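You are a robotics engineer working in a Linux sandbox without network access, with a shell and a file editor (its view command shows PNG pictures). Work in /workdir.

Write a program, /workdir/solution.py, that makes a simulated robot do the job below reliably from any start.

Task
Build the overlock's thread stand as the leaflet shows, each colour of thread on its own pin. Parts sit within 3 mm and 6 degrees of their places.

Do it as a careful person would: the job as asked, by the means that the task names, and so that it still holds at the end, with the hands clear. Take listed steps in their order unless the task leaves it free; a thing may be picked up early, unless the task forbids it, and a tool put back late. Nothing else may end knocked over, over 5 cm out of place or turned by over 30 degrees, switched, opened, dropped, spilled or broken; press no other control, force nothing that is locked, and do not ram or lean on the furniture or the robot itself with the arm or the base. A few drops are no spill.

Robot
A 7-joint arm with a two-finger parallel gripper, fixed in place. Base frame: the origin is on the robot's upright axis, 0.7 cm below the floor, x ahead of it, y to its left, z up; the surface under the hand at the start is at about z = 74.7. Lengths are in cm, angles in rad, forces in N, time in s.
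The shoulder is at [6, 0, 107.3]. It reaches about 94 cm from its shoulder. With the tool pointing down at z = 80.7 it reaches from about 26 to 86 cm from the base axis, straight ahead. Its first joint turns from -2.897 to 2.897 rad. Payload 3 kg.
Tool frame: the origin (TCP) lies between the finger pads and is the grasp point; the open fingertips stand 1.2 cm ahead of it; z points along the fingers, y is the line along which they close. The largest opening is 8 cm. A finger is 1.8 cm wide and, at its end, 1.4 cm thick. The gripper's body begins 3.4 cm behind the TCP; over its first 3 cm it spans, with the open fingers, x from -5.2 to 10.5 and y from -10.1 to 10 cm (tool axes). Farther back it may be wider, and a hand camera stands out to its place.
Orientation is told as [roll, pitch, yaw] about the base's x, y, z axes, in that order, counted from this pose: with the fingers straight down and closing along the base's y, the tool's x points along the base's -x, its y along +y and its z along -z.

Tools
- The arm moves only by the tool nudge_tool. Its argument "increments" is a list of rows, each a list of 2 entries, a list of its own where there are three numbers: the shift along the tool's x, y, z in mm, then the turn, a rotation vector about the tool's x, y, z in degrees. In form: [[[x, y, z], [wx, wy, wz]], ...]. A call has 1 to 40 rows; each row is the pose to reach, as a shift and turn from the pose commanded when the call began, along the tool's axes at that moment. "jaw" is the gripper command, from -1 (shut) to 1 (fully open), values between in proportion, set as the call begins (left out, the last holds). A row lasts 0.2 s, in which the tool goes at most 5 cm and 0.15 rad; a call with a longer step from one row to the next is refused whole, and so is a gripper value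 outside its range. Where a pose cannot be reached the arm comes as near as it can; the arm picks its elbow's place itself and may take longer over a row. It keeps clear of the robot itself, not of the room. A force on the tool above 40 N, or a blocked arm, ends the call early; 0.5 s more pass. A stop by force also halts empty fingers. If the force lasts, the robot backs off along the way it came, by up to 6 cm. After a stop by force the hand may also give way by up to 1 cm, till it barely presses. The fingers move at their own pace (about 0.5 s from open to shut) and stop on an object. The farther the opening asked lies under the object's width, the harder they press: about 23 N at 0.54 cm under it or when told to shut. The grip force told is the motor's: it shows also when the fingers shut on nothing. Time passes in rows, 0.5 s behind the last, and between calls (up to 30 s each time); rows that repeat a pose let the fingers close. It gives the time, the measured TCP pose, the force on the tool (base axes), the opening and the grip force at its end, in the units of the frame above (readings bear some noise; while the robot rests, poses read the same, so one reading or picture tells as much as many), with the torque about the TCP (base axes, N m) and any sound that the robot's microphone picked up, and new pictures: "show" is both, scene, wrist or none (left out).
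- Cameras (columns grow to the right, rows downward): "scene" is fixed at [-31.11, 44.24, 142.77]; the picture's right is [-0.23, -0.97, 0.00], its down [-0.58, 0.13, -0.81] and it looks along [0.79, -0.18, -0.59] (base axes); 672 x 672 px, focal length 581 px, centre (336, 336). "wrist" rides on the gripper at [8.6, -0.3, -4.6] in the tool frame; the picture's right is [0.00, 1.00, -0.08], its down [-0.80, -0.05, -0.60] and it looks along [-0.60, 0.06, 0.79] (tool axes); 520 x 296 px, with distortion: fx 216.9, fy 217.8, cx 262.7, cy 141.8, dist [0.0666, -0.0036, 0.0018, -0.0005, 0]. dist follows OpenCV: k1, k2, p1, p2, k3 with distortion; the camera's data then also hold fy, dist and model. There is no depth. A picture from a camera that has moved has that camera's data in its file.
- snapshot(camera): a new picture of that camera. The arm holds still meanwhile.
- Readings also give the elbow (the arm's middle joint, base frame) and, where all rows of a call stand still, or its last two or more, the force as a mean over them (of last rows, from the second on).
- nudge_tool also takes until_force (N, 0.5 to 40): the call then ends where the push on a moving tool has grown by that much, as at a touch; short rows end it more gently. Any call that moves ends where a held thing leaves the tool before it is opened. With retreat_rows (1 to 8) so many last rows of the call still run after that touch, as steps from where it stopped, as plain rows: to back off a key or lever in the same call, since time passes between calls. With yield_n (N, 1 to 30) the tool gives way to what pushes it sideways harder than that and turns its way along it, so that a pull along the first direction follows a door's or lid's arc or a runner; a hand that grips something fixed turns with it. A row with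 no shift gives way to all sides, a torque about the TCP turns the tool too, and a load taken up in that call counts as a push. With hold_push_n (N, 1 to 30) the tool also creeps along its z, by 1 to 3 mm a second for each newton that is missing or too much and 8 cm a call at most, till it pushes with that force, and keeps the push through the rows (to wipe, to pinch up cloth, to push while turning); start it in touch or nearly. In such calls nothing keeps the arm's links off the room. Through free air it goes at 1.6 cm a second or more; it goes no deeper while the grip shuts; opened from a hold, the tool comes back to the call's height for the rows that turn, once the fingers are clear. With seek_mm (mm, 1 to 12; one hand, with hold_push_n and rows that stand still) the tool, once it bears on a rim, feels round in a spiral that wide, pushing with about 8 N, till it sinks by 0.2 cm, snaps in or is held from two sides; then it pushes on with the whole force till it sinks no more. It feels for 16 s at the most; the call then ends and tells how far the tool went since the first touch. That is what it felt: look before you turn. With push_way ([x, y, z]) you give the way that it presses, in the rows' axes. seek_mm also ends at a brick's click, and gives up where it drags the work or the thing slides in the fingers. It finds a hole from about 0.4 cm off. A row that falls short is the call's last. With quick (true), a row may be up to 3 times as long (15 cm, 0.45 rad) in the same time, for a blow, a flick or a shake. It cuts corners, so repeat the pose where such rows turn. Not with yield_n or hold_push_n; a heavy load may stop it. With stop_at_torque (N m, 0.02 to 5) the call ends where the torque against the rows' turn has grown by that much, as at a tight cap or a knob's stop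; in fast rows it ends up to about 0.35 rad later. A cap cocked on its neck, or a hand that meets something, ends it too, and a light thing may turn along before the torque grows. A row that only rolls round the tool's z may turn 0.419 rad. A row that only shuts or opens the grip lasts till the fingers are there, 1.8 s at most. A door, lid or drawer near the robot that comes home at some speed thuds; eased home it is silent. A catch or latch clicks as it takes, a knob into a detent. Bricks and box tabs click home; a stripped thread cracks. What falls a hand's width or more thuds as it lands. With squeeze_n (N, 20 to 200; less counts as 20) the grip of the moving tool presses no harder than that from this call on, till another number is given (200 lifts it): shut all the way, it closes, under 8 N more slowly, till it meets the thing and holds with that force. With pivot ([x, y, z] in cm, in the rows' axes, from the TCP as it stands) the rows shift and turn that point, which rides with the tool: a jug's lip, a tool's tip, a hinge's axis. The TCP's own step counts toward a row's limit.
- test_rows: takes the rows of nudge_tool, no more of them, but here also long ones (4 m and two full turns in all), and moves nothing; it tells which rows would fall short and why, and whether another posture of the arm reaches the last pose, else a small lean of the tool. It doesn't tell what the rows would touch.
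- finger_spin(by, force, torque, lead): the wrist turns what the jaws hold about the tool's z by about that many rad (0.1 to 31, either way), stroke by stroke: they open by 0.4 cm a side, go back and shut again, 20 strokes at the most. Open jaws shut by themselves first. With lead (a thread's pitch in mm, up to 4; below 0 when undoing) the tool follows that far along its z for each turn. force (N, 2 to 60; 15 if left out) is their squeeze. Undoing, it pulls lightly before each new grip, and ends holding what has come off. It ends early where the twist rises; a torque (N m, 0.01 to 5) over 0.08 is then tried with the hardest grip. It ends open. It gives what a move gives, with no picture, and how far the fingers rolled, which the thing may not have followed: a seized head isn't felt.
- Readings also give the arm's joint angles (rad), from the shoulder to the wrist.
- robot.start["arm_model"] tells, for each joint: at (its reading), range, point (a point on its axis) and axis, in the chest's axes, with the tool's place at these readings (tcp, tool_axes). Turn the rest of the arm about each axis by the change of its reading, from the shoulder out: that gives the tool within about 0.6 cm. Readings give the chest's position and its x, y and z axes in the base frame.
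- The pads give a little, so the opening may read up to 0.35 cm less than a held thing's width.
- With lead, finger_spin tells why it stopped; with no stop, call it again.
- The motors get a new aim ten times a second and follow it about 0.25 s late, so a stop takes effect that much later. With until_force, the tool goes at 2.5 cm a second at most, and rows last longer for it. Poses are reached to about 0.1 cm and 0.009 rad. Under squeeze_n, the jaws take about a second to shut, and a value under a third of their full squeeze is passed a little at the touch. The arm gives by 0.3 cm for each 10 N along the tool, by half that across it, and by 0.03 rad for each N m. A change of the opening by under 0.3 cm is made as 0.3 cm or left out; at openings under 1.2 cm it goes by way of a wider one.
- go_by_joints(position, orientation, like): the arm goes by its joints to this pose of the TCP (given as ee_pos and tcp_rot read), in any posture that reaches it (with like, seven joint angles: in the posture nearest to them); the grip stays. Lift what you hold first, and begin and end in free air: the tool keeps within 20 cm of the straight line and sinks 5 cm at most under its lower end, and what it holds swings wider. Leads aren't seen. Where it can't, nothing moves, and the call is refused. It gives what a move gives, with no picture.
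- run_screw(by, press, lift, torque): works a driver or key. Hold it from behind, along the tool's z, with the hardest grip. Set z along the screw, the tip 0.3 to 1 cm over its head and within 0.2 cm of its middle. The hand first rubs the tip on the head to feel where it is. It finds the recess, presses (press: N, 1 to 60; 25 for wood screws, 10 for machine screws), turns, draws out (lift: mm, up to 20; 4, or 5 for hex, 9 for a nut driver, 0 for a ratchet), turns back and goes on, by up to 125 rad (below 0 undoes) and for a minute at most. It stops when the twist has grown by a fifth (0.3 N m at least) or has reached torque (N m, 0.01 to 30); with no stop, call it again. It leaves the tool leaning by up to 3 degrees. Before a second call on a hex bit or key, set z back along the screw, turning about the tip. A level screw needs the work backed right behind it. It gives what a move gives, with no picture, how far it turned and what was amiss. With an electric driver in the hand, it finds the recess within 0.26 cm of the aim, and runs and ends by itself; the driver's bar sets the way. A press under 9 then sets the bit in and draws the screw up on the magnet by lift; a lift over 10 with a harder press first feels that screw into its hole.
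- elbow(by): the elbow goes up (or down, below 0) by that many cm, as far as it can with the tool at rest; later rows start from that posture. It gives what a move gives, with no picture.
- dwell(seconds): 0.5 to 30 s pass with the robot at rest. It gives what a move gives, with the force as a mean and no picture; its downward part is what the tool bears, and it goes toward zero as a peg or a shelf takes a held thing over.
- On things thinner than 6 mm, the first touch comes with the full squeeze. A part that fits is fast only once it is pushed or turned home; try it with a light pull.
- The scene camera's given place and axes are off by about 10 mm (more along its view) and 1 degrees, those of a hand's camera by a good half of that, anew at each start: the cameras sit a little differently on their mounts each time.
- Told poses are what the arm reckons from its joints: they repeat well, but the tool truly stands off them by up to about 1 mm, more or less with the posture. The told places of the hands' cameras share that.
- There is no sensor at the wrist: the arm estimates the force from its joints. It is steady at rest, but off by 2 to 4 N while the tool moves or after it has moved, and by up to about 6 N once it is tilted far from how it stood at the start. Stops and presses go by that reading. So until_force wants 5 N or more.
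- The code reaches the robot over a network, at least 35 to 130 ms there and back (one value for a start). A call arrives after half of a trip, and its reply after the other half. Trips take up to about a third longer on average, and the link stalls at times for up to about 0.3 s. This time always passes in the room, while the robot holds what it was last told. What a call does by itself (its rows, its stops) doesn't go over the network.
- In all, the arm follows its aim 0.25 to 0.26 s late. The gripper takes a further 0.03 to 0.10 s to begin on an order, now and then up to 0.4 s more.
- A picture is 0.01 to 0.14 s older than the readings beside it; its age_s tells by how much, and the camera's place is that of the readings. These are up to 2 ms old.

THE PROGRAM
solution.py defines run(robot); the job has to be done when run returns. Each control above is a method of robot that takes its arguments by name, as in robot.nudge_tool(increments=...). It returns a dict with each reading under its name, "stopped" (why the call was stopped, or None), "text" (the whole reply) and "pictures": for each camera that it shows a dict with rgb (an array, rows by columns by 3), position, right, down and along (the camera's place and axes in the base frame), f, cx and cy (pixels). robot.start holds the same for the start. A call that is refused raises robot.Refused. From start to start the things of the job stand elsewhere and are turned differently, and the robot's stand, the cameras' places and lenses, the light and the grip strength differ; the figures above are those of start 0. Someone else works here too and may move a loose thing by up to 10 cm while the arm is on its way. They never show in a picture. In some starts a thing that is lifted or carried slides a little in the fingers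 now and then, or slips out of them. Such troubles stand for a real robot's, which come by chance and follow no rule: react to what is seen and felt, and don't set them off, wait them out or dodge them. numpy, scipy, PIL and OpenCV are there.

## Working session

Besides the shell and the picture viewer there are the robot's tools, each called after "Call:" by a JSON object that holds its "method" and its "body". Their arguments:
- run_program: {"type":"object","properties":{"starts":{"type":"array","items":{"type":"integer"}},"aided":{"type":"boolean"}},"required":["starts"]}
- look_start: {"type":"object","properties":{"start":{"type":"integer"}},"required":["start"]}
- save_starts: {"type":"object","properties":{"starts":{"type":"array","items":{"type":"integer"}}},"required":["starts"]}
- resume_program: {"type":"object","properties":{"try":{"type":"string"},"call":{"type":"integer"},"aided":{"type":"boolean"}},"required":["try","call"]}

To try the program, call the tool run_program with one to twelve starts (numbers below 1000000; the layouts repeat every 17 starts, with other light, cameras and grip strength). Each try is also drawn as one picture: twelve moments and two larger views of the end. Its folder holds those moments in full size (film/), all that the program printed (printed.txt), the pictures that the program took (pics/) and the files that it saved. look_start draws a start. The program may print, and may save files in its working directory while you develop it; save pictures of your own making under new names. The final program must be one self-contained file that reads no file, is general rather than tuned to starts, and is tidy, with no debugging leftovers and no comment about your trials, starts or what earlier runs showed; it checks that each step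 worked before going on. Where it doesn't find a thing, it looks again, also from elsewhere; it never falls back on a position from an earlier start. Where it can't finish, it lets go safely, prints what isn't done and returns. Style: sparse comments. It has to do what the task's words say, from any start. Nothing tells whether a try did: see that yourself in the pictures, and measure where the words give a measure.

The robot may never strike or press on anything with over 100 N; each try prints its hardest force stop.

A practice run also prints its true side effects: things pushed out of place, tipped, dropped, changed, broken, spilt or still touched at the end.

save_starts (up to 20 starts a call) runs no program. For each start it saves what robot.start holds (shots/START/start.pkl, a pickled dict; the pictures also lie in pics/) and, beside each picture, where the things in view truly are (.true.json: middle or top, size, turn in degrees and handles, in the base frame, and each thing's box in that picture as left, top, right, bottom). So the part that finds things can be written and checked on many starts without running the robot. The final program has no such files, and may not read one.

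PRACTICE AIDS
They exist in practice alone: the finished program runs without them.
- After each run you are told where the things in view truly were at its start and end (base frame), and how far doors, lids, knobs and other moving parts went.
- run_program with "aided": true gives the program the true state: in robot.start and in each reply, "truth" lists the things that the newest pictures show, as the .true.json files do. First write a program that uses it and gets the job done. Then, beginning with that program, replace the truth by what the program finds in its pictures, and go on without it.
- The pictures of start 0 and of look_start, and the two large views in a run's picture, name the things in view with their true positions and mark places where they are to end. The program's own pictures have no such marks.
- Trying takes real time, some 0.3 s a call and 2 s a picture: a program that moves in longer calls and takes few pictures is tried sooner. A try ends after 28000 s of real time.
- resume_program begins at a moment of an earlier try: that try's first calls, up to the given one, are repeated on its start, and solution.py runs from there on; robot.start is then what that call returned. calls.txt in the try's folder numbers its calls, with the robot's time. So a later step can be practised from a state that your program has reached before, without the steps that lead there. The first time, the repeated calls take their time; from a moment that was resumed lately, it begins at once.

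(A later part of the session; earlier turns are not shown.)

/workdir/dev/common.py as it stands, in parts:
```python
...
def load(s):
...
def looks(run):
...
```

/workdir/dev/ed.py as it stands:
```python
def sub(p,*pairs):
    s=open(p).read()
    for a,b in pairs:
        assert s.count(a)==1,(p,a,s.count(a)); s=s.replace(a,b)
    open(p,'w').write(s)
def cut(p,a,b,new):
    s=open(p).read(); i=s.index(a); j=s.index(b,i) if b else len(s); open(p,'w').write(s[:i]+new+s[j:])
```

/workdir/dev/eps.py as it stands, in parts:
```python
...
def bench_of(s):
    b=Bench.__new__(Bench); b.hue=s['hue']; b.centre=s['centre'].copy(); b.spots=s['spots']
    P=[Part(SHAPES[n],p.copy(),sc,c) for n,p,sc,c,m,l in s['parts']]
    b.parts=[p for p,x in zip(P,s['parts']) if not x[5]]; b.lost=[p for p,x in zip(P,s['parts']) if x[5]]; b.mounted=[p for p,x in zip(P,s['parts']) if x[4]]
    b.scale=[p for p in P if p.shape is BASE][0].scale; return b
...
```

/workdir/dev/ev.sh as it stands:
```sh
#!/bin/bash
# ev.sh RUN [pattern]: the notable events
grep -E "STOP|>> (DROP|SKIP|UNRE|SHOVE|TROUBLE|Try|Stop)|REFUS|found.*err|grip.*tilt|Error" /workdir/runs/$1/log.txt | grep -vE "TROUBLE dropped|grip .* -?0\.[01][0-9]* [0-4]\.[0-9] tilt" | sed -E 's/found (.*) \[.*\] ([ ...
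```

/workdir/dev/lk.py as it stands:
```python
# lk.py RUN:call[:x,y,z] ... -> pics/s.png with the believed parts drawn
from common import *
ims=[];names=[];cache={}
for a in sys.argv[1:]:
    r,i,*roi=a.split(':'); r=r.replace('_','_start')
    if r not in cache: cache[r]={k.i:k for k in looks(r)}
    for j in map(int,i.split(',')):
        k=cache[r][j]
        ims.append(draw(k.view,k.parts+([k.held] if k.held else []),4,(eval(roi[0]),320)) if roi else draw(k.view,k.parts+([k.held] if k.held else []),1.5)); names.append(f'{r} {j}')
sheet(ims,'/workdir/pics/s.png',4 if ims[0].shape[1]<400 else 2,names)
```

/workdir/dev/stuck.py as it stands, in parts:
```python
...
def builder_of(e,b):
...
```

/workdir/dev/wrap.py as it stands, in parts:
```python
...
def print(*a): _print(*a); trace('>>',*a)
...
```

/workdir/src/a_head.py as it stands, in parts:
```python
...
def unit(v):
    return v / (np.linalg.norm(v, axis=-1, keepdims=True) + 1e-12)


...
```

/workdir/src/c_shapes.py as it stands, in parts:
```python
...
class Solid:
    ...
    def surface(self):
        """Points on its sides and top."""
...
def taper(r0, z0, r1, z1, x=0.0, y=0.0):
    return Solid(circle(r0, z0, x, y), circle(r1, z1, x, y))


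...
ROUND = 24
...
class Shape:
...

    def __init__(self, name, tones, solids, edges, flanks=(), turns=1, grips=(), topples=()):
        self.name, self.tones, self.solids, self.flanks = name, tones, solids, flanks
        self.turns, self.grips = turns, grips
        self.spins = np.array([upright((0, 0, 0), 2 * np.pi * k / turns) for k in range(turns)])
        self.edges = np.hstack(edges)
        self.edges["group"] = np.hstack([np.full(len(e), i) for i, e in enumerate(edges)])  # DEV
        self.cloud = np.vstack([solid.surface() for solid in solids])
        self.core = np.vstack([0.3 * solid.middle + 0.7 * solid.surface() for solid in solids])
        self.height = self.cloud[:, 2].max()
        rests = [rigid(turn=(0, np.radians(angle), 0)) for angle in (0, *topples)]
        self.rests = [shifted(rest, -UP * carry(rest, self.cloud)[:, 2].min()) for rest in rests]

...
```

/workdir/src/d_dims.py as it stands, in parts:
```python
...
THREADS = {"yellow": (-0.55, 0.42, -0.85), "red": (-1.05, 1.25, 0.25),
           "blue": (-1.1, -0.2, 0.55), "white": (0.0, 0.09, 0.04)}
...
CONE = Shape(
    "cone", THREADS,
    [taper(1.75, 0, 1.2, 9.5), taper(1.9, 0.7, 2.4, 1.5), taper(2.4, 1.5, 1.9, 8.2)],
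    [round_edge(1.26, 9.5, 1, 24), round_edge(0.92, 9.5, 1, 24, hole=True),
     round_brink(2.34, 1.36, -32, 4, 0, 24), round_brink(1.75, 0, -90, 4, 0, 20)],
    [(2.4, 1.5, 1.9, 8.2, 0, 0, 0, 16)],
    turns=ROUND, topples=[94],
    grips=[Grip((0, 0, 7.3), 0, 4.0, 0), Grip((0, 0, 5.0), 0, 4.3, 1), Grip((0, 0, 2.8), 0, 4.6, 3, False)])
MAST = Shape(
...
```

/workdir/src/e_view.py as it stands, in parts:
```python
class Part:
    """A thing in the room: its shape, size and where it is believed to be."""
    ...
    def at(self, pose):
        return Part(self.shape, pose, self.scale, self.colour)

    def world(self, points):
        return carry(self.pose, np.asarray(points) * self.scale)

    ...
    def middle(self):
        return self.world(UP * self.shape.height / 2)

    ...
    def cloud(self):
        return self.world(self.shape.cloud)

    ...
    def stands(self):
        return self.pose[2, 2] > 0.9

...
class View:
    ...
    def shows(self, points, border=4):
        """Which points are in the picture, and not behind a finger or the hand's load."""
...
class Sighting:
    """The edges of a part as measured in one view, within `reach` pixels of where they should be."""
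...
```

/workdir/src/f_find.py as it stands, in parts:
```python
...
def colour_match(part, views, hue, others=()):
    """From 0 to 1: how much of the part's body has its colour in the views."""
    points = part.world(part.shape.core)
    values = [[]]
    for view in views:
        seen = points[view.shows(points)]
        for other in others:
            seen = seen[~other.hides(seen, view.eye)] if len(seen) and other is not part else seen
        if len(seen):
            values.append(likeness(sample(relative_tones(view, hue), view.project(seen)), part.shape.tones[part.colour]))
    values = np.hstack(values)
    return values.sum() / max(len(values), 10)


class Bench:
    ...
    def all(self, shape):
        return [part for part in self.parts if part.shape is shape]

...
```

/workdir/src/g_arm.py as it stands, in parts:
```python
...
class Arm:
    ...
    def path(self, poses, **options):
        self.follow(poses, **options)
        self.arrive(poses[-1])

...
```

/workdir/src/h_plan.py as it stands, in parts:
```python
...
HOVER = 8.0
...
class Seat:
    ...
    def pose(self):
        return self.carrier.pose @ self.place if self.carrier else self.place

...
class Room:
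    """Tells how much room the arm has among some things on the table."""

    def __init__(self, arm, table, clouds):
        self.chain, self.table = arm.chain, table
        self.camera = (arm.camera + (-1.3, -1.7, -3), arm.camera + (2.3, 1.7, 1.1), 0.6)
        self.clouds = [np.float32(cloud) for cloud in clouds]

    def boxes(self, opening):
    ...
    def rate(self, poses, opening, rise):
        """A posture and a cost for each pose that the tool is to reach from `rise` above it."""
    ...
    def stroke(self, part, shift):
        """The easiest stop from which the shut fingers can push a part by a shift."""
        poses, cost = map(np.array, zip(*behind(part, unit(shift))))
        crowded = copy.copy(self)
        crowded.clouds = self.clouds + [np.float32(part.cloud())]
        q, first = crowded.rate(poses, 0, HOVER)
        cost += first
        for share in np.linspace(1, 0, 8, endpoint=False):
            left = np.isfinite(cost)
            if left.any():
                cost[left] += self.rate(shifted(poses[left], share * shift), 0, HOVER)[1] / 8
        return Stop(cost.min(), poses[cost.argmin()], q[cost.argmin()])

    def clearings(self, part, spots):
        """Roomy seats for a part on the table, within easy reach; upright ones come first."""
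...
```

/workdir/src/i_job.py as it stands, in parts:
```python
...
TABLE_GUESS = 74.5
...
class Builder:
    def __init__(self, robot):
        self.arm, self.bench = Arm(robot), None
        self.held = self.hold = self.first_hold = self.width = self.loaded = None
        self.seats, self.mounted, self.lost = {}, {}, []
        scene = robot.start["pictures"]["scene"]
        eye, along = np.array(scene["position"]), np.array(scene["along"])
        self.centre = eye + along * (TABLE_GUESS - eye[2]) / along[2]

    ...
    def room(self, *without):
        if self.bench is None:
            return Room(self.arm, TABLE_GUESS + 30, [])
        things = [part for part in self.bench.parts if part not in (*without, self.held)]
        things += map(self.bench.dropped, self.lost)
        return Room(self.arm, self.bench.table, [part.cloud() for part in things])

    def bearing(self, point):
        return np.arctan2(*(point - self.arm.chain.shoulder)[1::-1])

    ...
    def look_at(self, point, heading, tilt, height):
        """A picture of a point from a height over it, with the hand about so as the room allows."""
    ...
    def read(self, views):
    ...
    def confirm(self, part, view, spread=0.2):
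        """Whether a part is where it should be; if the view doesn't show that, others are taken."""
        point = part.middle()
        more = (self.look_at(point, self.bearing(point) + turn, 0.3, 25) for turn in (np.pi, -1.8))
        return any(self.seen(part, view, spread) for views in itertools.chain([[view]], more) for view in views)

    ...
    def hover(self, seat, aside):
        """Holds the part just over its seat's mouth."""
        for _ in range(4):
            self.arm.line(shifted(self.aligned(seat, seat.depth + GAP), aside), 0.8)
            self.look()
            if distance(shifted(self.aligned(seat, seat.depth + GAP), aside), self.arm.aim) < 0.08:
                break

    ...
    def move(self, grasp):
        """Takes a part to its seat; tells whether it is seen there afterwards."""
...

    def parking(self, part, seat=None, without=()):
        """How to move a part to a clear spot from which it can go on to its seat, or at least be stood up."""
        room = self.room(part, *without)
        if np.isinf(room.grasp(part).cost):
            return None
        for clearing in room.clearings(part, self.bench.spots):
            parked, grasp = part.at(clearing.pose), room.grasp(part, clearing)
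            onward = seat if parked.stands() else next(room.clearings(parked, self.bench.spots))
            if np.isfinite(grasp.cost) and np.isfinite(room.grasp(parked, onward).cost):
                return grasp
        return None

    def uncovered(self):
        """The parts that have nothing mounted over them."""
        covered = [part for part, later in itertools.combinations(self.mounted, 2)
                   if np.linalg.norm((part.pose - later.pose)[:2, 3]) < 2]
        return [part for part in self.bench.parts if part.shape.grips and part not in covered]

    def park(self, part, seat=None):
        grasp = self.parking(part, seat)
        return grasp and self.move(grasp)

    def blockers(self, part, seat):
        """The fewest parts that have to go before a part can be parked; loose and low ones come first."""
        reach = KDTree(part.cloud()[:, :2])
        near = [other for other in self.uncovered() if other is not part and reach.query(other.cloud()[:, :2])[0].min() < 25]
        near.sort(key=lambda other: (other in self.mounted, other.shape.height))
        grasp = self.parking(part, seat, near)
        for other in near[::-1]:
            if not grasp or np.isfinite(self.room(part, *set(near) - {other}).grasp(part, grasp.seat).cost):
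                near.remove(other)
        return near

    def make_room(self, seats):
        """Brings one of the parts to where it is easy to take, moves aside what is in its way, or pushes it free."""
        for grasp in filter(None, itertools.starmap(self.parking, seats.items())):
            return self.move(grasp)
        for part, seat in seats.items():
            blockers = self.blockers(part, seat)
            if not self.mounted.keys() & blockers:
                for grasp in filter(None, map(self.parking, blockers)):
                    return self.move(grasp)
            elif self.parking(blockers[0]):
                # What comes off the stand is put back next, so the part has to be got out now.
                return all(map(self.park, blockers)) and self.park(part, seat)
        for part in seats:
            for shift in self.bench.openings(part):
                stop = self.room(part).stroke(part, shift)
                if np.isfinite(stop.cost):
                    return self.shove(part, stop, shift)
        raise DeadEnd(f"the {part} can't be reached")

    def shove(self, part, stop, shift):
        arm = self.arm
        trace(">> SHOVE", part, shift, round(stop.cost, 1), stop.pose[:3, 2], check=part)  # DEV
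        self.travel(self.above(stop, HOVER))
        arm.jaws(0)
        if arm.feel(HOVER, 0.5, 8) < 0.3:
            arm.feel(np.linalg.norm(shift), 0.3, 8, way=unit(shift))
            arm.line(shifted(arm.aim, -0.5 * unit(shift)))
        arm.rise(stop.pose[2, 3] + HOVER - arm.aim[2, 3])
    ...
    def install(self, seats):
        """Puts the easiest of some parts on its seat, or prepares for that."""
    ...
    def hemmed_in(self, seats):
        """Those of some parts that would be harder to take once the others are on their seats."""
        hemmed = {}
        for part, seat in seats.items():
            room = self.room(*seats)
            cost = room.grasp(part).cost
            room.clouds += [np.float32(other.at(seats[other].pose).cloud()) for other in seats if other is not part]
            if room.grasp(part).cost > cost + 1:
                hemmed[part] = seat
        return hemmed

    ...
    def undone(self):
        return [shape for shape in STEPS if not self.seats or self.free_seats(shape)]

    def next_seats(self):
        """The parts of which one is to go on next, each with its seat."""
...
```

View /workdir/pics/s.png

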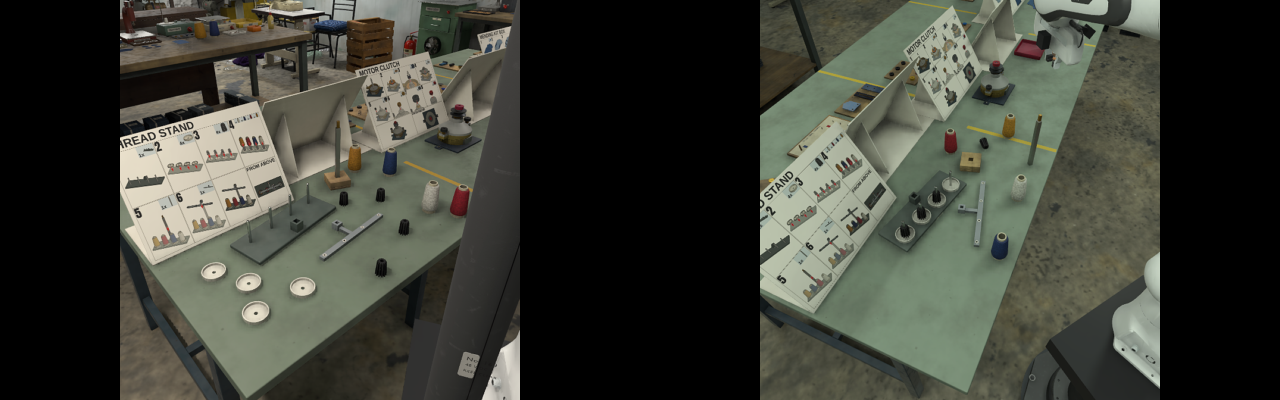

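```bash
cd /workdir/dev; cat eps.py; cat > stuck2.py <<'E'
# stuck2.py RUN call: plans the rest of the job offline from a logged state
from stuck import *
run=sys.argv[1]; st,L=pickle.load(open(f'/workdir/runs/{run}/log.pkl','rb')); S=pickle.load(open(f'/workdir/runs/{run}/states.pkl','rb')); del L
s=S[min(i for i in S if i>=int(sys.argv[2]))]
b=bench_of(s); B=builder_of(dict(start=st,s=s),b)
bl=B.blockers
def blockers(p,seat):
    r=bl(p,seat); print('  blockers of',p,[(str(o),o.pose[:2,3].round()) for o in r]); return r
B.blockers=blockers
for i in range(int(sys.argv[3])):
    if not B.undone(): break
    t0=time.time(); B.install(B.next_seats()); print(round(time.time()-t0),'s')
E
python stuck2.py 021_start73 283 4
```

```text
from common import *
import common,os
NAMES={'base':'thread stand base','dish':'cone dish','adapter':'cone adapter','cone':'overlock cone','mast':'square mast','guide arm':'thread guide arm',"mast's block":'mast block'}
def bench_of(s):
    b=Bench.__new__(Bench); b.hue=s['hue']; b.centre=s['centre'].copy(); b.spots=s['spots']
    P=[Part(SHAPES[n],p.copy(),sc,c) for n,p,sc,c,m,l in s['parts']]
    b.parts=[p for p,x in zip(P,s['parts']) if not x[5]]; b.lost=[p for p,x in zip(P,s['parts']) if x[5]]; b.mounted=[p for p,x in zip(P,s['parts']) if x[4]]
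    b.scale=[p for p in P if p.shape is BASE][0].scale; return b
def collect(run):
    st,L=pickle.load(open(f'/workdir/runs/{run}/log.pkl','rb')); S=pickle.load(open(f'/workdir/runs/{run}/states.pkl','rb')); out=[]; cur=None
    for i,s in S.items():
        if s is None or isinstance(L[i-1][2],str) or 'wrist' not in L[i-1][2]['pictures']: continue
        lost=[x for x in s['parts'] if x[5]]
        key=lost and (lost[0][0],lost[0][1].tobytes())
        if not key: cur=None; continue
        if cur is None or cur['key']!=key: cur=dict(key=key,run=run,i=i,s=s,looks=[],start={k:v for k,v in st.items()}); out.append(cur)
        if len(cur['looks'])<17: cur['looks'].append((i,L[i-1][2]))
    for e in out:
        b=bench_of(e['s']); p=b.lost[0]; T=[]
        for i,o in e['looks']:
            c=[t for t in o['truth'] if t['name']==NAMES[p.shape.name] and min([np.linalg.norm(q.middle()-t['centre']) for q in b.all(p.shape)]+[9])>1.5]
            T.append(min(c,key=lambda t:np.linalg.norm((p.middle()-t['centre'])[:2])) if c else None)
        e['truths']=T
        pickle.dump(e,open(f"/workdir/eps/{run}_{e['i']:04d}.pkl",'wb'))
def episode(f):
    e=pickle.load(open(f if '/' in f else f'/workdir/eps/{f}.pkl','rb')); b=bench_of(e['s']); m=e['s']['mount'].copy()
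    views=[View(o['pictures']['wrist'],m,tool_of(o),o['gripper_width']) for i,o in e['looks']]
    T=[t for t in e['truths'][:7] if t] or [t for t in e['truths'] if t] or [None]
    return e,b,b.lost[0],views,T[-1]
if __name__=='__main__':
    os.makedirs('/workdir/eps',exist_ok=True)
    for r in sys.argv[1:]: collect(r)
  blockers of adapter [('mast', array([80.,  5.]))]
  move mast cost 0.1 (0, 0, 18.5) z [-0. -0. -1.] up 1.0 
4 s
  blockers of adapter [('mast', array([ 69., -14.]))]
  move mast cost 0.1 (0, 0, 18.5) z [ 0.  0. -1.] up 1.0 
5 s
  blockers of adapter [('mast', array([ 69., -14.]))]
  move mast cost 0.1 (0, 0, 18.5) z [ 0.  0. -1.] up 1.0 
5 s
  blockers of adapter [('mast', array([ 69., -14.]))]
  move mast cost 0.1 (0, 0, 18.5) z [ 0.  0. -1.] up 1.0 
5 s
```

```bash
cd /workdir; python - <<'E'
import sys; sys.path.insert(0,'dev')
from ed import sub,cut
cut('src/i_job.py','    def parking(self','    def uncovered','''    def parkings(self, part, seat=None, room=None):
        """Ways to move a part to a clear spot from which it can go on to its seat, or at least be stood up."""
        room = room or self.room(part)
        for clearing in room.clearings(part, self.bench.spots) if np.isfinite(room.grasp(part).cost) else ():
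            parked, grasp = part.at(clearing.pose), room.grasp(part, clearing)
            onward = seat if parked.stands() else next(room.clearings(parked, self.bench.spots))
            if np.isfinite(grasp.cost) and np.isfinite(room.grasp(parked, onward).cost):
                yield grasp

''')
cut('src/i_job.py','    def park(self','        for part in seats:\n            for shift','''    def blockers(self, part, seat):
        """The fewest parts that have to go before a part can be parked; loose and low ones come first."""
        reach = KDTree(part.cloud()[:, :2])
        near = [other for other in self.uncovered()
                if other is not part and reach.query(other.cloud()[:, :2])[0].min() < 25]
        near.sort(key=lambda other: (other in self.mounted, other.shape.height))
        if not any(self.parkings(part, seat, self.room(part, *near))):
            return []
        for other in near[::-1]:
            if any(self.parkings(part, seat, self.room(part, *near).plus(other))):
                near.remove(other)
        return near

    def sidings(self, blocker, part, seat, blockers):
        """Ways to park one of a part's blockers out of its way."""
        for grasp in self.parkings(blocker):
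            if any(self.parkings(part, seat, self.room(part, *blockers).plus(blocker.at(grasp.seat.pose)))):
                yield grasp

    def move_first(self, grasps):
        return any(map(self.move, itertools.islice(grasps, 1)))

    def make_room(self, seats):
        """Brings one of the parts to where it is easy to take, moves aside what is in its way, or pushes it free."""
        for part, seat in seats.items():
            for grasp in self.parkings(part, seat):
                return self.move(grasp)
        for part, seat in seats.items():
            blockers = self.blockers(part, seat)
            if not self.mounted.keys() & blockers:
                for blocker in blockers:
                    for grasp in self.sidings(blocker, part, seat, blockers):
                        return self.move(grasp)
            elif any(self.sidings(blockers[0], part, seat, blockers)):
                # What comes off the stand is put back next, so the part has to be got out now.
                moves = [self.sidings(blocker, part, seat, blockers[i:]) for i, blocker in enumerate(blockers)]
                return all(map(self.move_first, moves + [self.parkings(part, seat)]))
''')
sub('src/i_job.py',('''            room = self.room(*seats)
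            cost = room.grasp(part).cost
            room.clouds += [np.float32(other.at(seats[other].pose).cloud()) for other in seats if other is not part]
            if room.grasp(part).cost > cost + 1:
''','''            later = room.plus(*(other.at(seats[other].pose) for other in seats if other is not part))
            if later.grasp(part).cost > room.grasp(part).cost + 1:
'''),('        hemmed = {}\n','        room, hemmed = self.room(*seats), {}\n'),
('''        return Room(self.arm, self.bench.table, [part.cloud() for part in things])''','''        return Room(self.arm, self.bench.table).plus(*things)'''),
('Room(self.arm, TABLE_GUESS + 30, [])','Room(self.arm, TABLE_GUESS + 30)'))
sub('src/h_plan.py',('''    def __init__(self, arm, table, clouds):
        self.chain, self.table = arm.chain, table
''','''    def __init__(self, arm, table):
        self.chain, self.table, self.clouds = arm.chain, table, []
'''),('''        self.clouds = [np.float32(cloud) for cloud in clouds]
''','''
    def plus(self, *parts):
        fuller = copy.copy(self)
        fuller.clouds = self.clouds + [np.float32(part.cloud()) for part in parts]
        return fuller
'''),('''        crowded = copy.copy(self)
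        crowded.clouds = self.clouds + [np.float32(part.cloud())]
        q, first = crowded.rate(poses, 0, HOVER)
''','''        q, first = self.plus(part).rate(poses, 0, HOVER)
'''),('        for _ in range(4):\n            chosen','        for _ in range(5):\n            chosen'))
E
grep -n "Room(" dev/*.py | head; cd dev; python stuck2.py 021_start73 283 12
cat > slips.py <<'E'
import pickle,glob,sys,re,numpy as np
for d in sorted(sum([glob.glob(f'/workdir/runs/{p}*') for p in sys.argv[1:]],[])):
    T=open(d+'/log.txt').read(); ev=[(int(m[1]),m[2]) for m in re.finditer(r'^(\d+) >> The (.*) has slipped',T,re.M)]
    if not ev: continue
    st,L=pickle.load(open(d+'/log.pkl','rb')); grips=[int(m[1]) for m in re.finditer(r'^(\d+) grip',T,re.M)]
    for i,name in ev:
        g=max(x for x in grips if x<=i); o0=L[g-1][2]
        j=next(j for j in range(g,i+1) if L[j-1][2]['gripper_width']<o0['gripper_width']/2); o=L[j-1][2]
        print(d[14:],name,'call+',j-g,L[j-1][0][:5],'dt',round(o['time']-o0['time'],1),(np.array(o['ee_pos'])-o0['ee_pos']).round())
E
python slips.py 016 018 021
```

```text
dev/plan1.py:9:    def room(w): return Room(arm,table,[p.world(p.shape.cloud) for p in parts if p is not w])
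  blockers of adapter [('mast', array([80.,  5.]))]
  move mast cost 0.1 (0, 0, 18.5) z [-0. -0. -1.] up 1.0 
10 s
  move adapter cost 8.3 (0, 0, 3.1) z [ 0.3 -0.1 -0.9] up 1.0 
2 s
  move adapter cost 2.4 (0, 0, 3.1) z [ 0.  0. -1.] up 1.0 SEAT
1 s
  move blue cone cost 0.8 (0, 0, 7.3) z [ 0. -0. -1.] up 1.0 SEAT
1 s
  move white cone cost 0.6 (0, 0, 7.3) z [-0. -0. -1.] up 1.0 SEAT
1 s
  move yellow cone cost 1.6 (0, 0, 7.3) z [ 0.2 -0.1 -1. ] up 1.0 SEAT
1 s
  move red cone cost 3.3 (0, 0, 7.3) z [ 0.2  0.2 -0.9] up 1.0 SEAT
1 s
  move mast cost 0.1 (0, 0, 18.5) z [ 0.  0. -1.] up 1.0 SEAT
0 s
  move guide arm cost 5.6 (0, 0, 1.0) z [ 0.2  0.3 -0.9] up 1.0 SEAT
0 s
016_start20 mast call+ 2 go_by dt 4.0 [-16.  20.   8.]
016_start21 adapter call+ 2 nudge dt 4.6 [-2. -1. 28.]
016_start22 mast call+ 3 go_by dt 5.8 [ 5. 10. 21.]
016_start27 blue cone call+ 2 nudge dt 4.0 [-0. -0. 20.]
018_start41 white cone call+ 1 nudge dt 2.3 [-0.  0.  8.]
018_start41 white cone call+ 3 go_by dt 5.8 [-6. -4. 32.]
018_start41 white cone call+ 1 nudge dt 1.8 [-0. -0.  6.]
018_start45 dish call+ 2 nudge dt 3.9 [-0.  0. 11.]
018_start47 dish call+ 2 nudge dt 3.8 [-0. -0. 15.]
018_start47 yellow cone call+ 1 nudge dt 1.7 [-0.  0.  5.]
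018_start50 adapter call+ 3 go_by dt 6.2 [ 1. 13. 25.]
021_start64 dish call+ 1 nudge dt 2.1 [-0.  0.  7.]
021_start64 white cone call+ 1 nudge dt 2.6 [-0. -0.  8.]
021_start65 adapter call+ 1 nudge dt 2.0 [-0. -0.  7.]
021_start69 dish call+ 3 go_by dt 5.0 [ 5.  7. 16.]
021_start73 adapter call+ 2 nudge dt 4.0 [-0.  0. 22.]
021_start73 mast call+ 1 nudge dt 1.7 [-0. -0.  6.]
021_start73 mast call+ 2 go_by dt 3.3 [-0.  0.  4.]
021_start82 guide arm call+ 1 nudge dt 1.5 [-0. -0.  5.]
021_start83 adapter call+ 2 nudge dt 3.5 [-0. -0. 16.]
```

```bash
cd /workdir; python - <<'E'
import sys; sys.path.insert(0,'dev')
from ed import sub,cut
sub('src/c_shapes.py',('grips=(), topples=()):','grips=(), topples=(), dyed=None):'),
('''        self.height = self.cloud[:, 2].max()
''','''        self.dyed = dyed.surface() if dyed else self.core
        self.height = self.cloud[:, 2].max()
'''))
sub('src/d_dims.py',('''    turns=ROUND, topples=[94],
''','''    turns=ROUND, topples=[94], dyed=taper(2.05, 2.5, 1.65, 7.5),
'''))
sub('src/f_find.py',('''    points = part.world(part.shape.core)
    values = [[]]''','''    points = part.world(part.shape.dyed)
    values = [[]]'''))
E
cd dev; cat > t.py <<'E'
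from eps import *
R=collections.defaultdict(list); D=CONE.dyed
for run in sys.argv[1:]:
  for k in looks(run):
    for p in k.parts:
        if p.shape is not CONE: continue
        v=k.view
        if np.linalg.norm(v.eye-p.middle())>40 or v.shows(p.cloud()).mean()<.5: continue
        if not any(t['name']=='overlock cone' and t['tilt']<5 and np.linalg.norm(t['centre']-p.middle())<.5 for t in k.o['truth']): continue
        S=Sighting(p,v,k.parts)
        if not (S.share>.7 or len(S.edges)>50): continue
        CONE.dyed=D; a=colour_match(p,[v],k.s['hue'],k.parts); CONE.dyed=CONE.core; b=colour_match(p,[v],k.s['hue'],k.parts); CONE.dyed=D
        w=max(colour_match(Part(CONE,p.pose,p.scale,c),[v],k.s['hue'],[o for o in k.parts if o is not p]) for c in THREADS if c!=p.colour)
        R[p.colour,bool(unit(v.eye-p.middle())[2]>.98)].append((a,b,w))
for c in sorted(R): x=np.array(R[c]); print(c,len(x),'new',np.percentile(x[:,0],[0,5,50]),'old',np.percentile(x[:,1],[0,5,50]),'wrong',x[:,2].max().round(2))
E
python t.py 021_start66 021_start63 021_start64 021_start67 021_start68 021_start69 021_start70 021_start80 021_start82 018_start41 018_start44 018_start47
```

```text
('blue', False) 240 new [0.391 0.551 0.747] old [0.235 0.368 0.745] wrong 0.27
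('blue', True) 153 new [0.494 0.645 0.711] old [0.058 0.063 0.095] wrong 0.23
('red', False) 225 new [0.14  0.535 0.71 ] old [0.217 0.391 0.669] wrong 0.17
('red', True) 3 new [0.436 0.436 0.438] old [0.219 0.221 0.24 ] wrong 0.19
('white', False) 141 new [0.431 0.611 0.795] old [0.431 0.59  0.797] wrong 0.12
('yellow', False) 135 new [0.556 0.605 0.75 ] old [0.442 0.577 0.743] wrong 0.11
('yellow', True) 4 new [0.391 0.396 0.458] old [0.221 0.226 0.282] wrong 0.14
```

```bash
cd /workdir; python - <<'E'
import sys; sys.path.insert(0,'dev')
from ed import sub,cut
sub('src/i_job.py',('''        more = (self.look_at(point, self.bearing(point) + turn, 0.3, 25) for turn in (np.pi, -1.8))
''','''        more = (self.look_at(point, self.bearing(point) + turn, tilt, 25) for turn, tilt in ((np.pi, 0.3), (-1.2, 0.1)))
'''))
E
dev/ev.sh 019_start54 | tail -12; ls eps | grep -E "019_start5[46]"; cat dev/eptest.py dev/epview.py; grep -n -B3 -A25 "TROUBLE the guide" runs/021_start80/log.txt | cut -c1-140 | head -5; sed -n '/grip guide/,/TROUBLE/p' runs/021_start80/log.txt | grep -v " hold \| seen " | cut -c1-140 | head -50
```

```text
407 >> DROP blue cone 0.51
417 found blue cone 0.92 ok tilt 0.0/0
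428 >> DROP blue cone 0.71
438 found blue cone 0.81 ok tilt 94.0/94
446 found blue cone 0.83 ok tilt 94.0/94
458 found white cone 0.48 err [0.04 0.26 0.16] tilt 87.5/94
466 found white cone 0.56 ok tilt 94.0/94
474 grip blue cone -0.04 13.1 tilt -8
549 grip white cone -0.03 7.3 tilt -19
578 >> DROP mast lift
593 found mast 0.34 err [-23.13  12.51  -7.97] tilt 75.3/6 yaw -4.1
651 >> Stopped, as the mast is nowhere to be seen. Not done: mast, guide arm.
019_start54_0074.pkl
019_start54_0120.pkl
019_start54_0223.pkl
019_start54_0300.pkl
019_start54_0306.pkl
019_start54_0384.pkl
019_start54_0390.pkl
019_start54_0413.pkl
019_start54_0434.pkl
019_start54_0440.pkl
019_start54_0454.pkl
019_start54_0460.pkl
019_start54_0584.pkl
019_start54_0596.pkl
019_start56_0068.pkl
019_start56_0086.pkl
019_start56_0108.pkl
019_start56_0153.pkl
019_start56_0159.pkl
019_start56_0316.pkl
019_start56_0328.pkl
019_start56_0455.pkl
019_start56_0477.pkl
019_start56_0483.pkl
019_start56_0617.pkl
019_start56_0638.pkl
019_start56_0658.pkl
019_start56_0733.pkl
from eps import *
fs=[f for f in sorted(glob.glob('/workdir/eps/*.pkl'))]
sel=sys.argv[1]; ns=[int(x) for x in sys.argv[2].split(',')]; quiet=len(sys.argv)>3
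last=[None]
def tr(*a,**k): last[0]=a[3:5]
common.trace=tr; bad=tot=0
for f in fs:
    e,b,p,views,t=episode(f)
    if not any(s=='all' or s in f or s==p.shape.name for s in sel.split(',')) or t is None: continue
    out=[]; wrong=0
    for n in ns:
        if n>len(views): continue
        T=[x for x in e['truths'][:n] if x] or [t]
        if np.ptp([x['centre'] for x in T],axis=0).max()>.3 or np.linalg.norm((p.middle()-T[0]['centre'])[:2])>25: continue
        t=T[0]; t0=time.time(); tot+=1
        pose=b.find_again(p,b.survey(views[:n],p.middle(),30),())
        if pose is None: out.append(f'{n}: NONE'); wrong+=1; continue
        err=np.linalg.norm(p.at(pose).world((p.shape.cloud.max(0)+p.shape.cloud.min(0))/2)-t['centre']); dt=np.degrees(np.arccos(np.clip(pose[2,2],-1,1)))-t['tilt']
        w=err>.4 or abs(dt)>5; wrong+=w
        out.append(f"{n}: {'WRONG '*int(w)}{err:.2f} {dt:.1f} c{last[0][0]} {time.time()-t0:.0f}s")
    bad+=wrong
    if wrong or not quiet: print(f[13:-4].replace('_start',''),p,t['tilt'],' | '.join(out),flush=True)
print(bad,'of',tot)
from eps import *
ims=[];names=[]
for f in sys.argv[2:]:
    e,b,p,views,t=episode(f)
    for k in map(int,sys.argv[1].split(',')):
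        tt=e['truths'][k] or t
        ims.append(draw(views[k],[],2,(tt['centre'],320))); names.append(f[9:]+f' {k}')
sheet(ims,'/workdir/pics/s.png',6,names)
180-469 hold guide arm 0.72 0.72 12  0 | err [0.07 0.12 0.24] tilt 0.2/6 yaw -0.6
181-471 lean [ 0.98  0.21 -0.  ] 0.22 [ 1.1 -1.1  2.8] False
182-473 enter guide arm 1.07 [-0.1  1.8  1.3] [ 0.14 -0.23  0.  ]
183:474 >> TROUBLE the guide arm won't go onto its place
184-475 >> Trying again, as the guide arm won't go onto its place.
375 grip guide arm 0.0 3.2 tilt 0
387 lean [ 0.98  0.21 -0.  ] 0.27 [0.4 0.  3.5] False
389 enter guide arm 0.43 [1.3 2.3 5. ] [0. 0. 0.]
394 lean [ 0.98  0.21 -0.  ] 0.24 [-0.6  1.8  1.9] False
396 enter guide arm 0.45 [0.4 2.5 5.9] [0.07 0.   0.  ]
401 lean [ 0.98  0.21 -0.  ] 0.28 [-0.1  1.5  2.5] False
403 enter guide arm 0.45 [0.6 2.  4.1] [-0.03  0.06  0.  ]
408 lean [ 0.98  0.21 -0.  ] 0.27 [0.8 0.3 3. ] False
410 enter guide arm 0.44 [0.5 1.6 3.4] [-0.04 -0.06  0.  ]
415 lean [ 0.98  0.21 -0.  ] 0.53 [-1.8 -0.8 -0.5] False
417 enter guide arm 0.47 [3.2 1.2 5.4] [-0.15 -0.   -0.  ]
422 lean [ 0.98  0.21 -0.  ] 0.26 [-0.1  0.9  2.4] False
424 enter guide arm 0.45 [1.8 1.4 6.6] [ 0.07 -0.13 -0.  ]
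429 lean [ 0.98  0.21 -0.  ] 0.31 [-0.8  0.3 -0.2] True
431 enter guide arm 0.41 [1.  0.7 4.1] [ 0.08  0.13 -0.  ]
436 lean [ 0.98  0.21 -0.  ] 0.22 [0.4 0.  3.9] False
438 enter guide arm 0.41 [0.3 0.6 5.3] [0.27 0.   0.  ]
443 lean [ 0.98  0.21 -0.  ] 0.3 [2.  0.3 1.4] False
445 enter guide arm 0.41 [-1.1  0.6  5.8] [0.14 0.23 0.  ]
450 lean [ 0.98  0.21 -0.  ] 0.49 [-0.9  0.5  0.4] False
452 enter guide arm 0.44 [ 2.7 -1.3  5.7] [-0.13  0.23  0.  ]
457 lean [ 0.98  0.21 -0.  ] 0.46 [ 1.  -0.5 -1. ] False
459 enter guide arm 0.44 [ 0.6 -0.5  2.7] [-0.27  0.    0.  ]
464 lean [ 0.98  0.21 -0.  ] 0.29 [-0.9 -0.9  2.4] False
466 enter guide arm 0.45 [1.6 3.6 4.5] [-0.14 -0.23  0.  ]
471 lean [ 0.98  0.21 -0.  ] 0.22 [ 1.1 -1.1  2.8] False
473 enter guide arm 1.07 [-0.1  1.8  1.3] [ 0.14 -0.23  0.  ]
474 >> TROUBLE the guide arm won't go onto its place
492 grip guide arm 0.0 1.8 tilt 0
501 lean [ 0.98  0.22 -0.  ] 0.3 [1.7 0.2 3. ] False
503 enter guide arm -0.07 [ 0.6  1.3 -2.5] [0. 0. 0.]
507 down guide arm 0 [ 0.04  0.05 -0.05] 0.119 [-0.2  0.1 -2.5]
513 >> The thread stand is built.
514 real 2032 cpu 60
```

```bash
cd /workdir; sed -n '/grip guide/,$p' runs/021_start80/log.txt | grep " hold " | cut -c1-140 | sed -n '1,5p;$p' ;  sed -n '/^492 grip guide/,$p' runs/021_start80/log.txt | cut -c1-140; for r in 021_start63 021_start82 018_start46 018_start48; do echo $r; sed -n '/grip guide/,$p' runs/$r/log.txt | grep "grip\| hold \|down\|enter" | cut -c1-120; done; cd dev; python lk.py 021_80:$(grep "hold guide" ../runs/021_start80/log.txt | cut -d' ' -f1 | sed -n '1p;2p' | tr '\n' ',')499,507
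```

```text
381 hold guide arm 0.34 0.4 12 SLID 35 | err [0.13 0.1  0.28] tilt 6.2/0 yaw 0.3
383 hold guide arm 0.74 0.74 12  0 | err [0.1  0.08 0.22] tilt 0.2/6 yaw -0.6
385 hold guide arm 0.73 0.73 12  0 | err [0.1  0.1  0.26] tilt 0.2/6 yaw 0.4
392 hold guide arm 0.69 0.69 12  0 | err [0.12 0.15 0.23] tilt 0.1/7 yaw -0.6
399 hold guide arm 0.72 0.72 12  0 | err [0.12 0.12 0.24] tilt 0.0/6 yaw 0.4
507 hold guide arm 0.0 0.31 12 SLID 35 | err [0.09 0.04 0.25] tilt 6.8/0 yaw 0.4
492 grip guide arm 0.0 1.8 tilt 0
497 hold guide arm 0.4 0.4 12  0 | err [ 0.02  0.09 -0.11] tilt 0.2/0 yaw -0.3
497 seen base 0.69 [-0.03 -0.02] | err [ 0.03 -0.01 -0.03] tilt 0.0/0 yaw -0.6
499 hold guide arm 0.44 0.44 12  0 | err [ 0.01  0.06 -0.11] tilt 0.2/0 yaw -0.3
501 lean [ 0.98  0.22 -0.  ] 0.3 [1.7 0.2 3. ] False
503 enter guide arm -0.07 [ 0.6  1.3 -2.5] [0. 0. 0.]
507 hold guide arm 0.0 0.31 12 SLID 35 | err [0.09 0.04 0.25] tilt 6.8/0 yaw 0.4
507 down guide arm 0 [ 0.04  0.05 -0.05] 0.119 [-0.2  0.1 -2.5]
507 seen base 0.65 [ 0.01 -0.01] | err [ 0.04 -0.02 -0.03] tilt 0.0/0 yaw -0.7
511 seen guide arm 0.72 [0.02 0.02] | err [ 0.06  0.05 -0.04] tilt 4.0/4 yaw -0.5
513 seen blue cone 0.8 [ 0.02 -0.19] | err [ 0.09 -0.22 -0.06] tilt 0.0/0
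513 seen white cone 0.72 [-0.02 -0.02] | err [ 0.01  0.02 -0.06] tilt 0.0/0
513 seen yellow cone 0.88 [0.03 0.01] | err [ 0.06  0.05 -0.06] tilt 0.0/0
513 seen red cone 0.83 [-0.06 -0.03] | err [ 0.02  0.01 -0.06] tilt 0.0/0
513 seen guide arm 0.76 [ 0.   -0.01] | err [ 0.06  0.04 -0.04] tilt 4.0/4 yaw -0.5
513 >> The thread stand is built.
514 real 2032 cpu 60
021_start63
387 grip guide arm -0.01 3.1 tilt 0
393 hold guide arm 0.79 0.79 49  0 | err [ 0.06 -0.05 -0.15] tilt 0.1/0 yaw -0.0
395 hold guide arm 0.77 0.77 50  0 | err [ 0.07 -0.06 -0.09] tilt 0.0/0 yaw 0.5
399 enter guide arm 0.02 [-1.   1.   1.1] [0. 0. 0.]
403 hold guide arm 0.74 0.74 45  0 | err [ 0.09 -0.08 -0.14] tilt 0.2/0 yaw 0.2
403 down guide arm 0 [-0.01  0.04 -0.08] 0.004 [-1.2 -1.1  2.8]
021_start82
372 grip guide arm -0.02 3.0 tilt -12
392 grip guide arm 0.02 3.1 tilt -12
397 hold guide arm 0.68 0.68 48  0 | err [ 0.    0.04 -0.01] tilt 0.3/0 yaw -0.3
399 hold guide arm 0.64 0.64 49  0 | err [-0.03 -0.03 -0.  ] tilt 0.2/0 yaw -0.4
403 enter guide arm -0.0 [-0.4  0.6  0.2] [0. 0. 0.]
407 hold guide arm 0.66 0.66 48  0 | err [-0.03  0.04 -0.05] tilt 0.1/0 yaw -0.4
407 down guide arm 0 [-0.04  0.08 -0.07] 0.003 [-1.1  0.3  1.4]
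018_start46
397 grip guide arm -0.05 3.2 tilt 0
403 hold guide arm 0.73 0.73 25  0 | err [ 0.   -0.07 -0.01] tilt 0.3/0 yaw -0.1
405 hold guide arm 0.73 0.73 25  0 | err [-0.   -0.09 -0.05] tilt 0.3/0 yaw 0.4
409 enter guide arm -0.01 [ 0.7 -0.9  0.2] [0. 0. 0.]
413 hold guide arm 0.65 0.65 17  0 | err [-0.   -0.06 -0.03] tilt 0.3/0 yaw 0.5
413 down guide arm 0 [ 0.02  0.04 -0.08] 0.005 [-0.7 -0.5  1.2]
018_start48
375 grip guide arm -0.0 3.0 tilt -12
380 hold guide arm 0.7 0.7 90  0 | err [-0.02  0.04 -0.  ] tilt 0.3/0 yaw 0.3
382 hold guide arm 0.7 0.7 90  0 | err [-0.05  0.08 -0.09] tilt 0.2/0 yaw -0.2
386 enter guide arm 0.02 [ 0.5 -1.1  1.1] [0. 0. 0.]
390 hold guide arm 0.7 0.7 79  0 | err [-0.06  0.01 -0.08] tilt 0.1/0 yaw -0.2
390 down guide arm 0 [-0.01  0.04 -0.09] 0.004 [ 0.9 -0.7  1.7]
```

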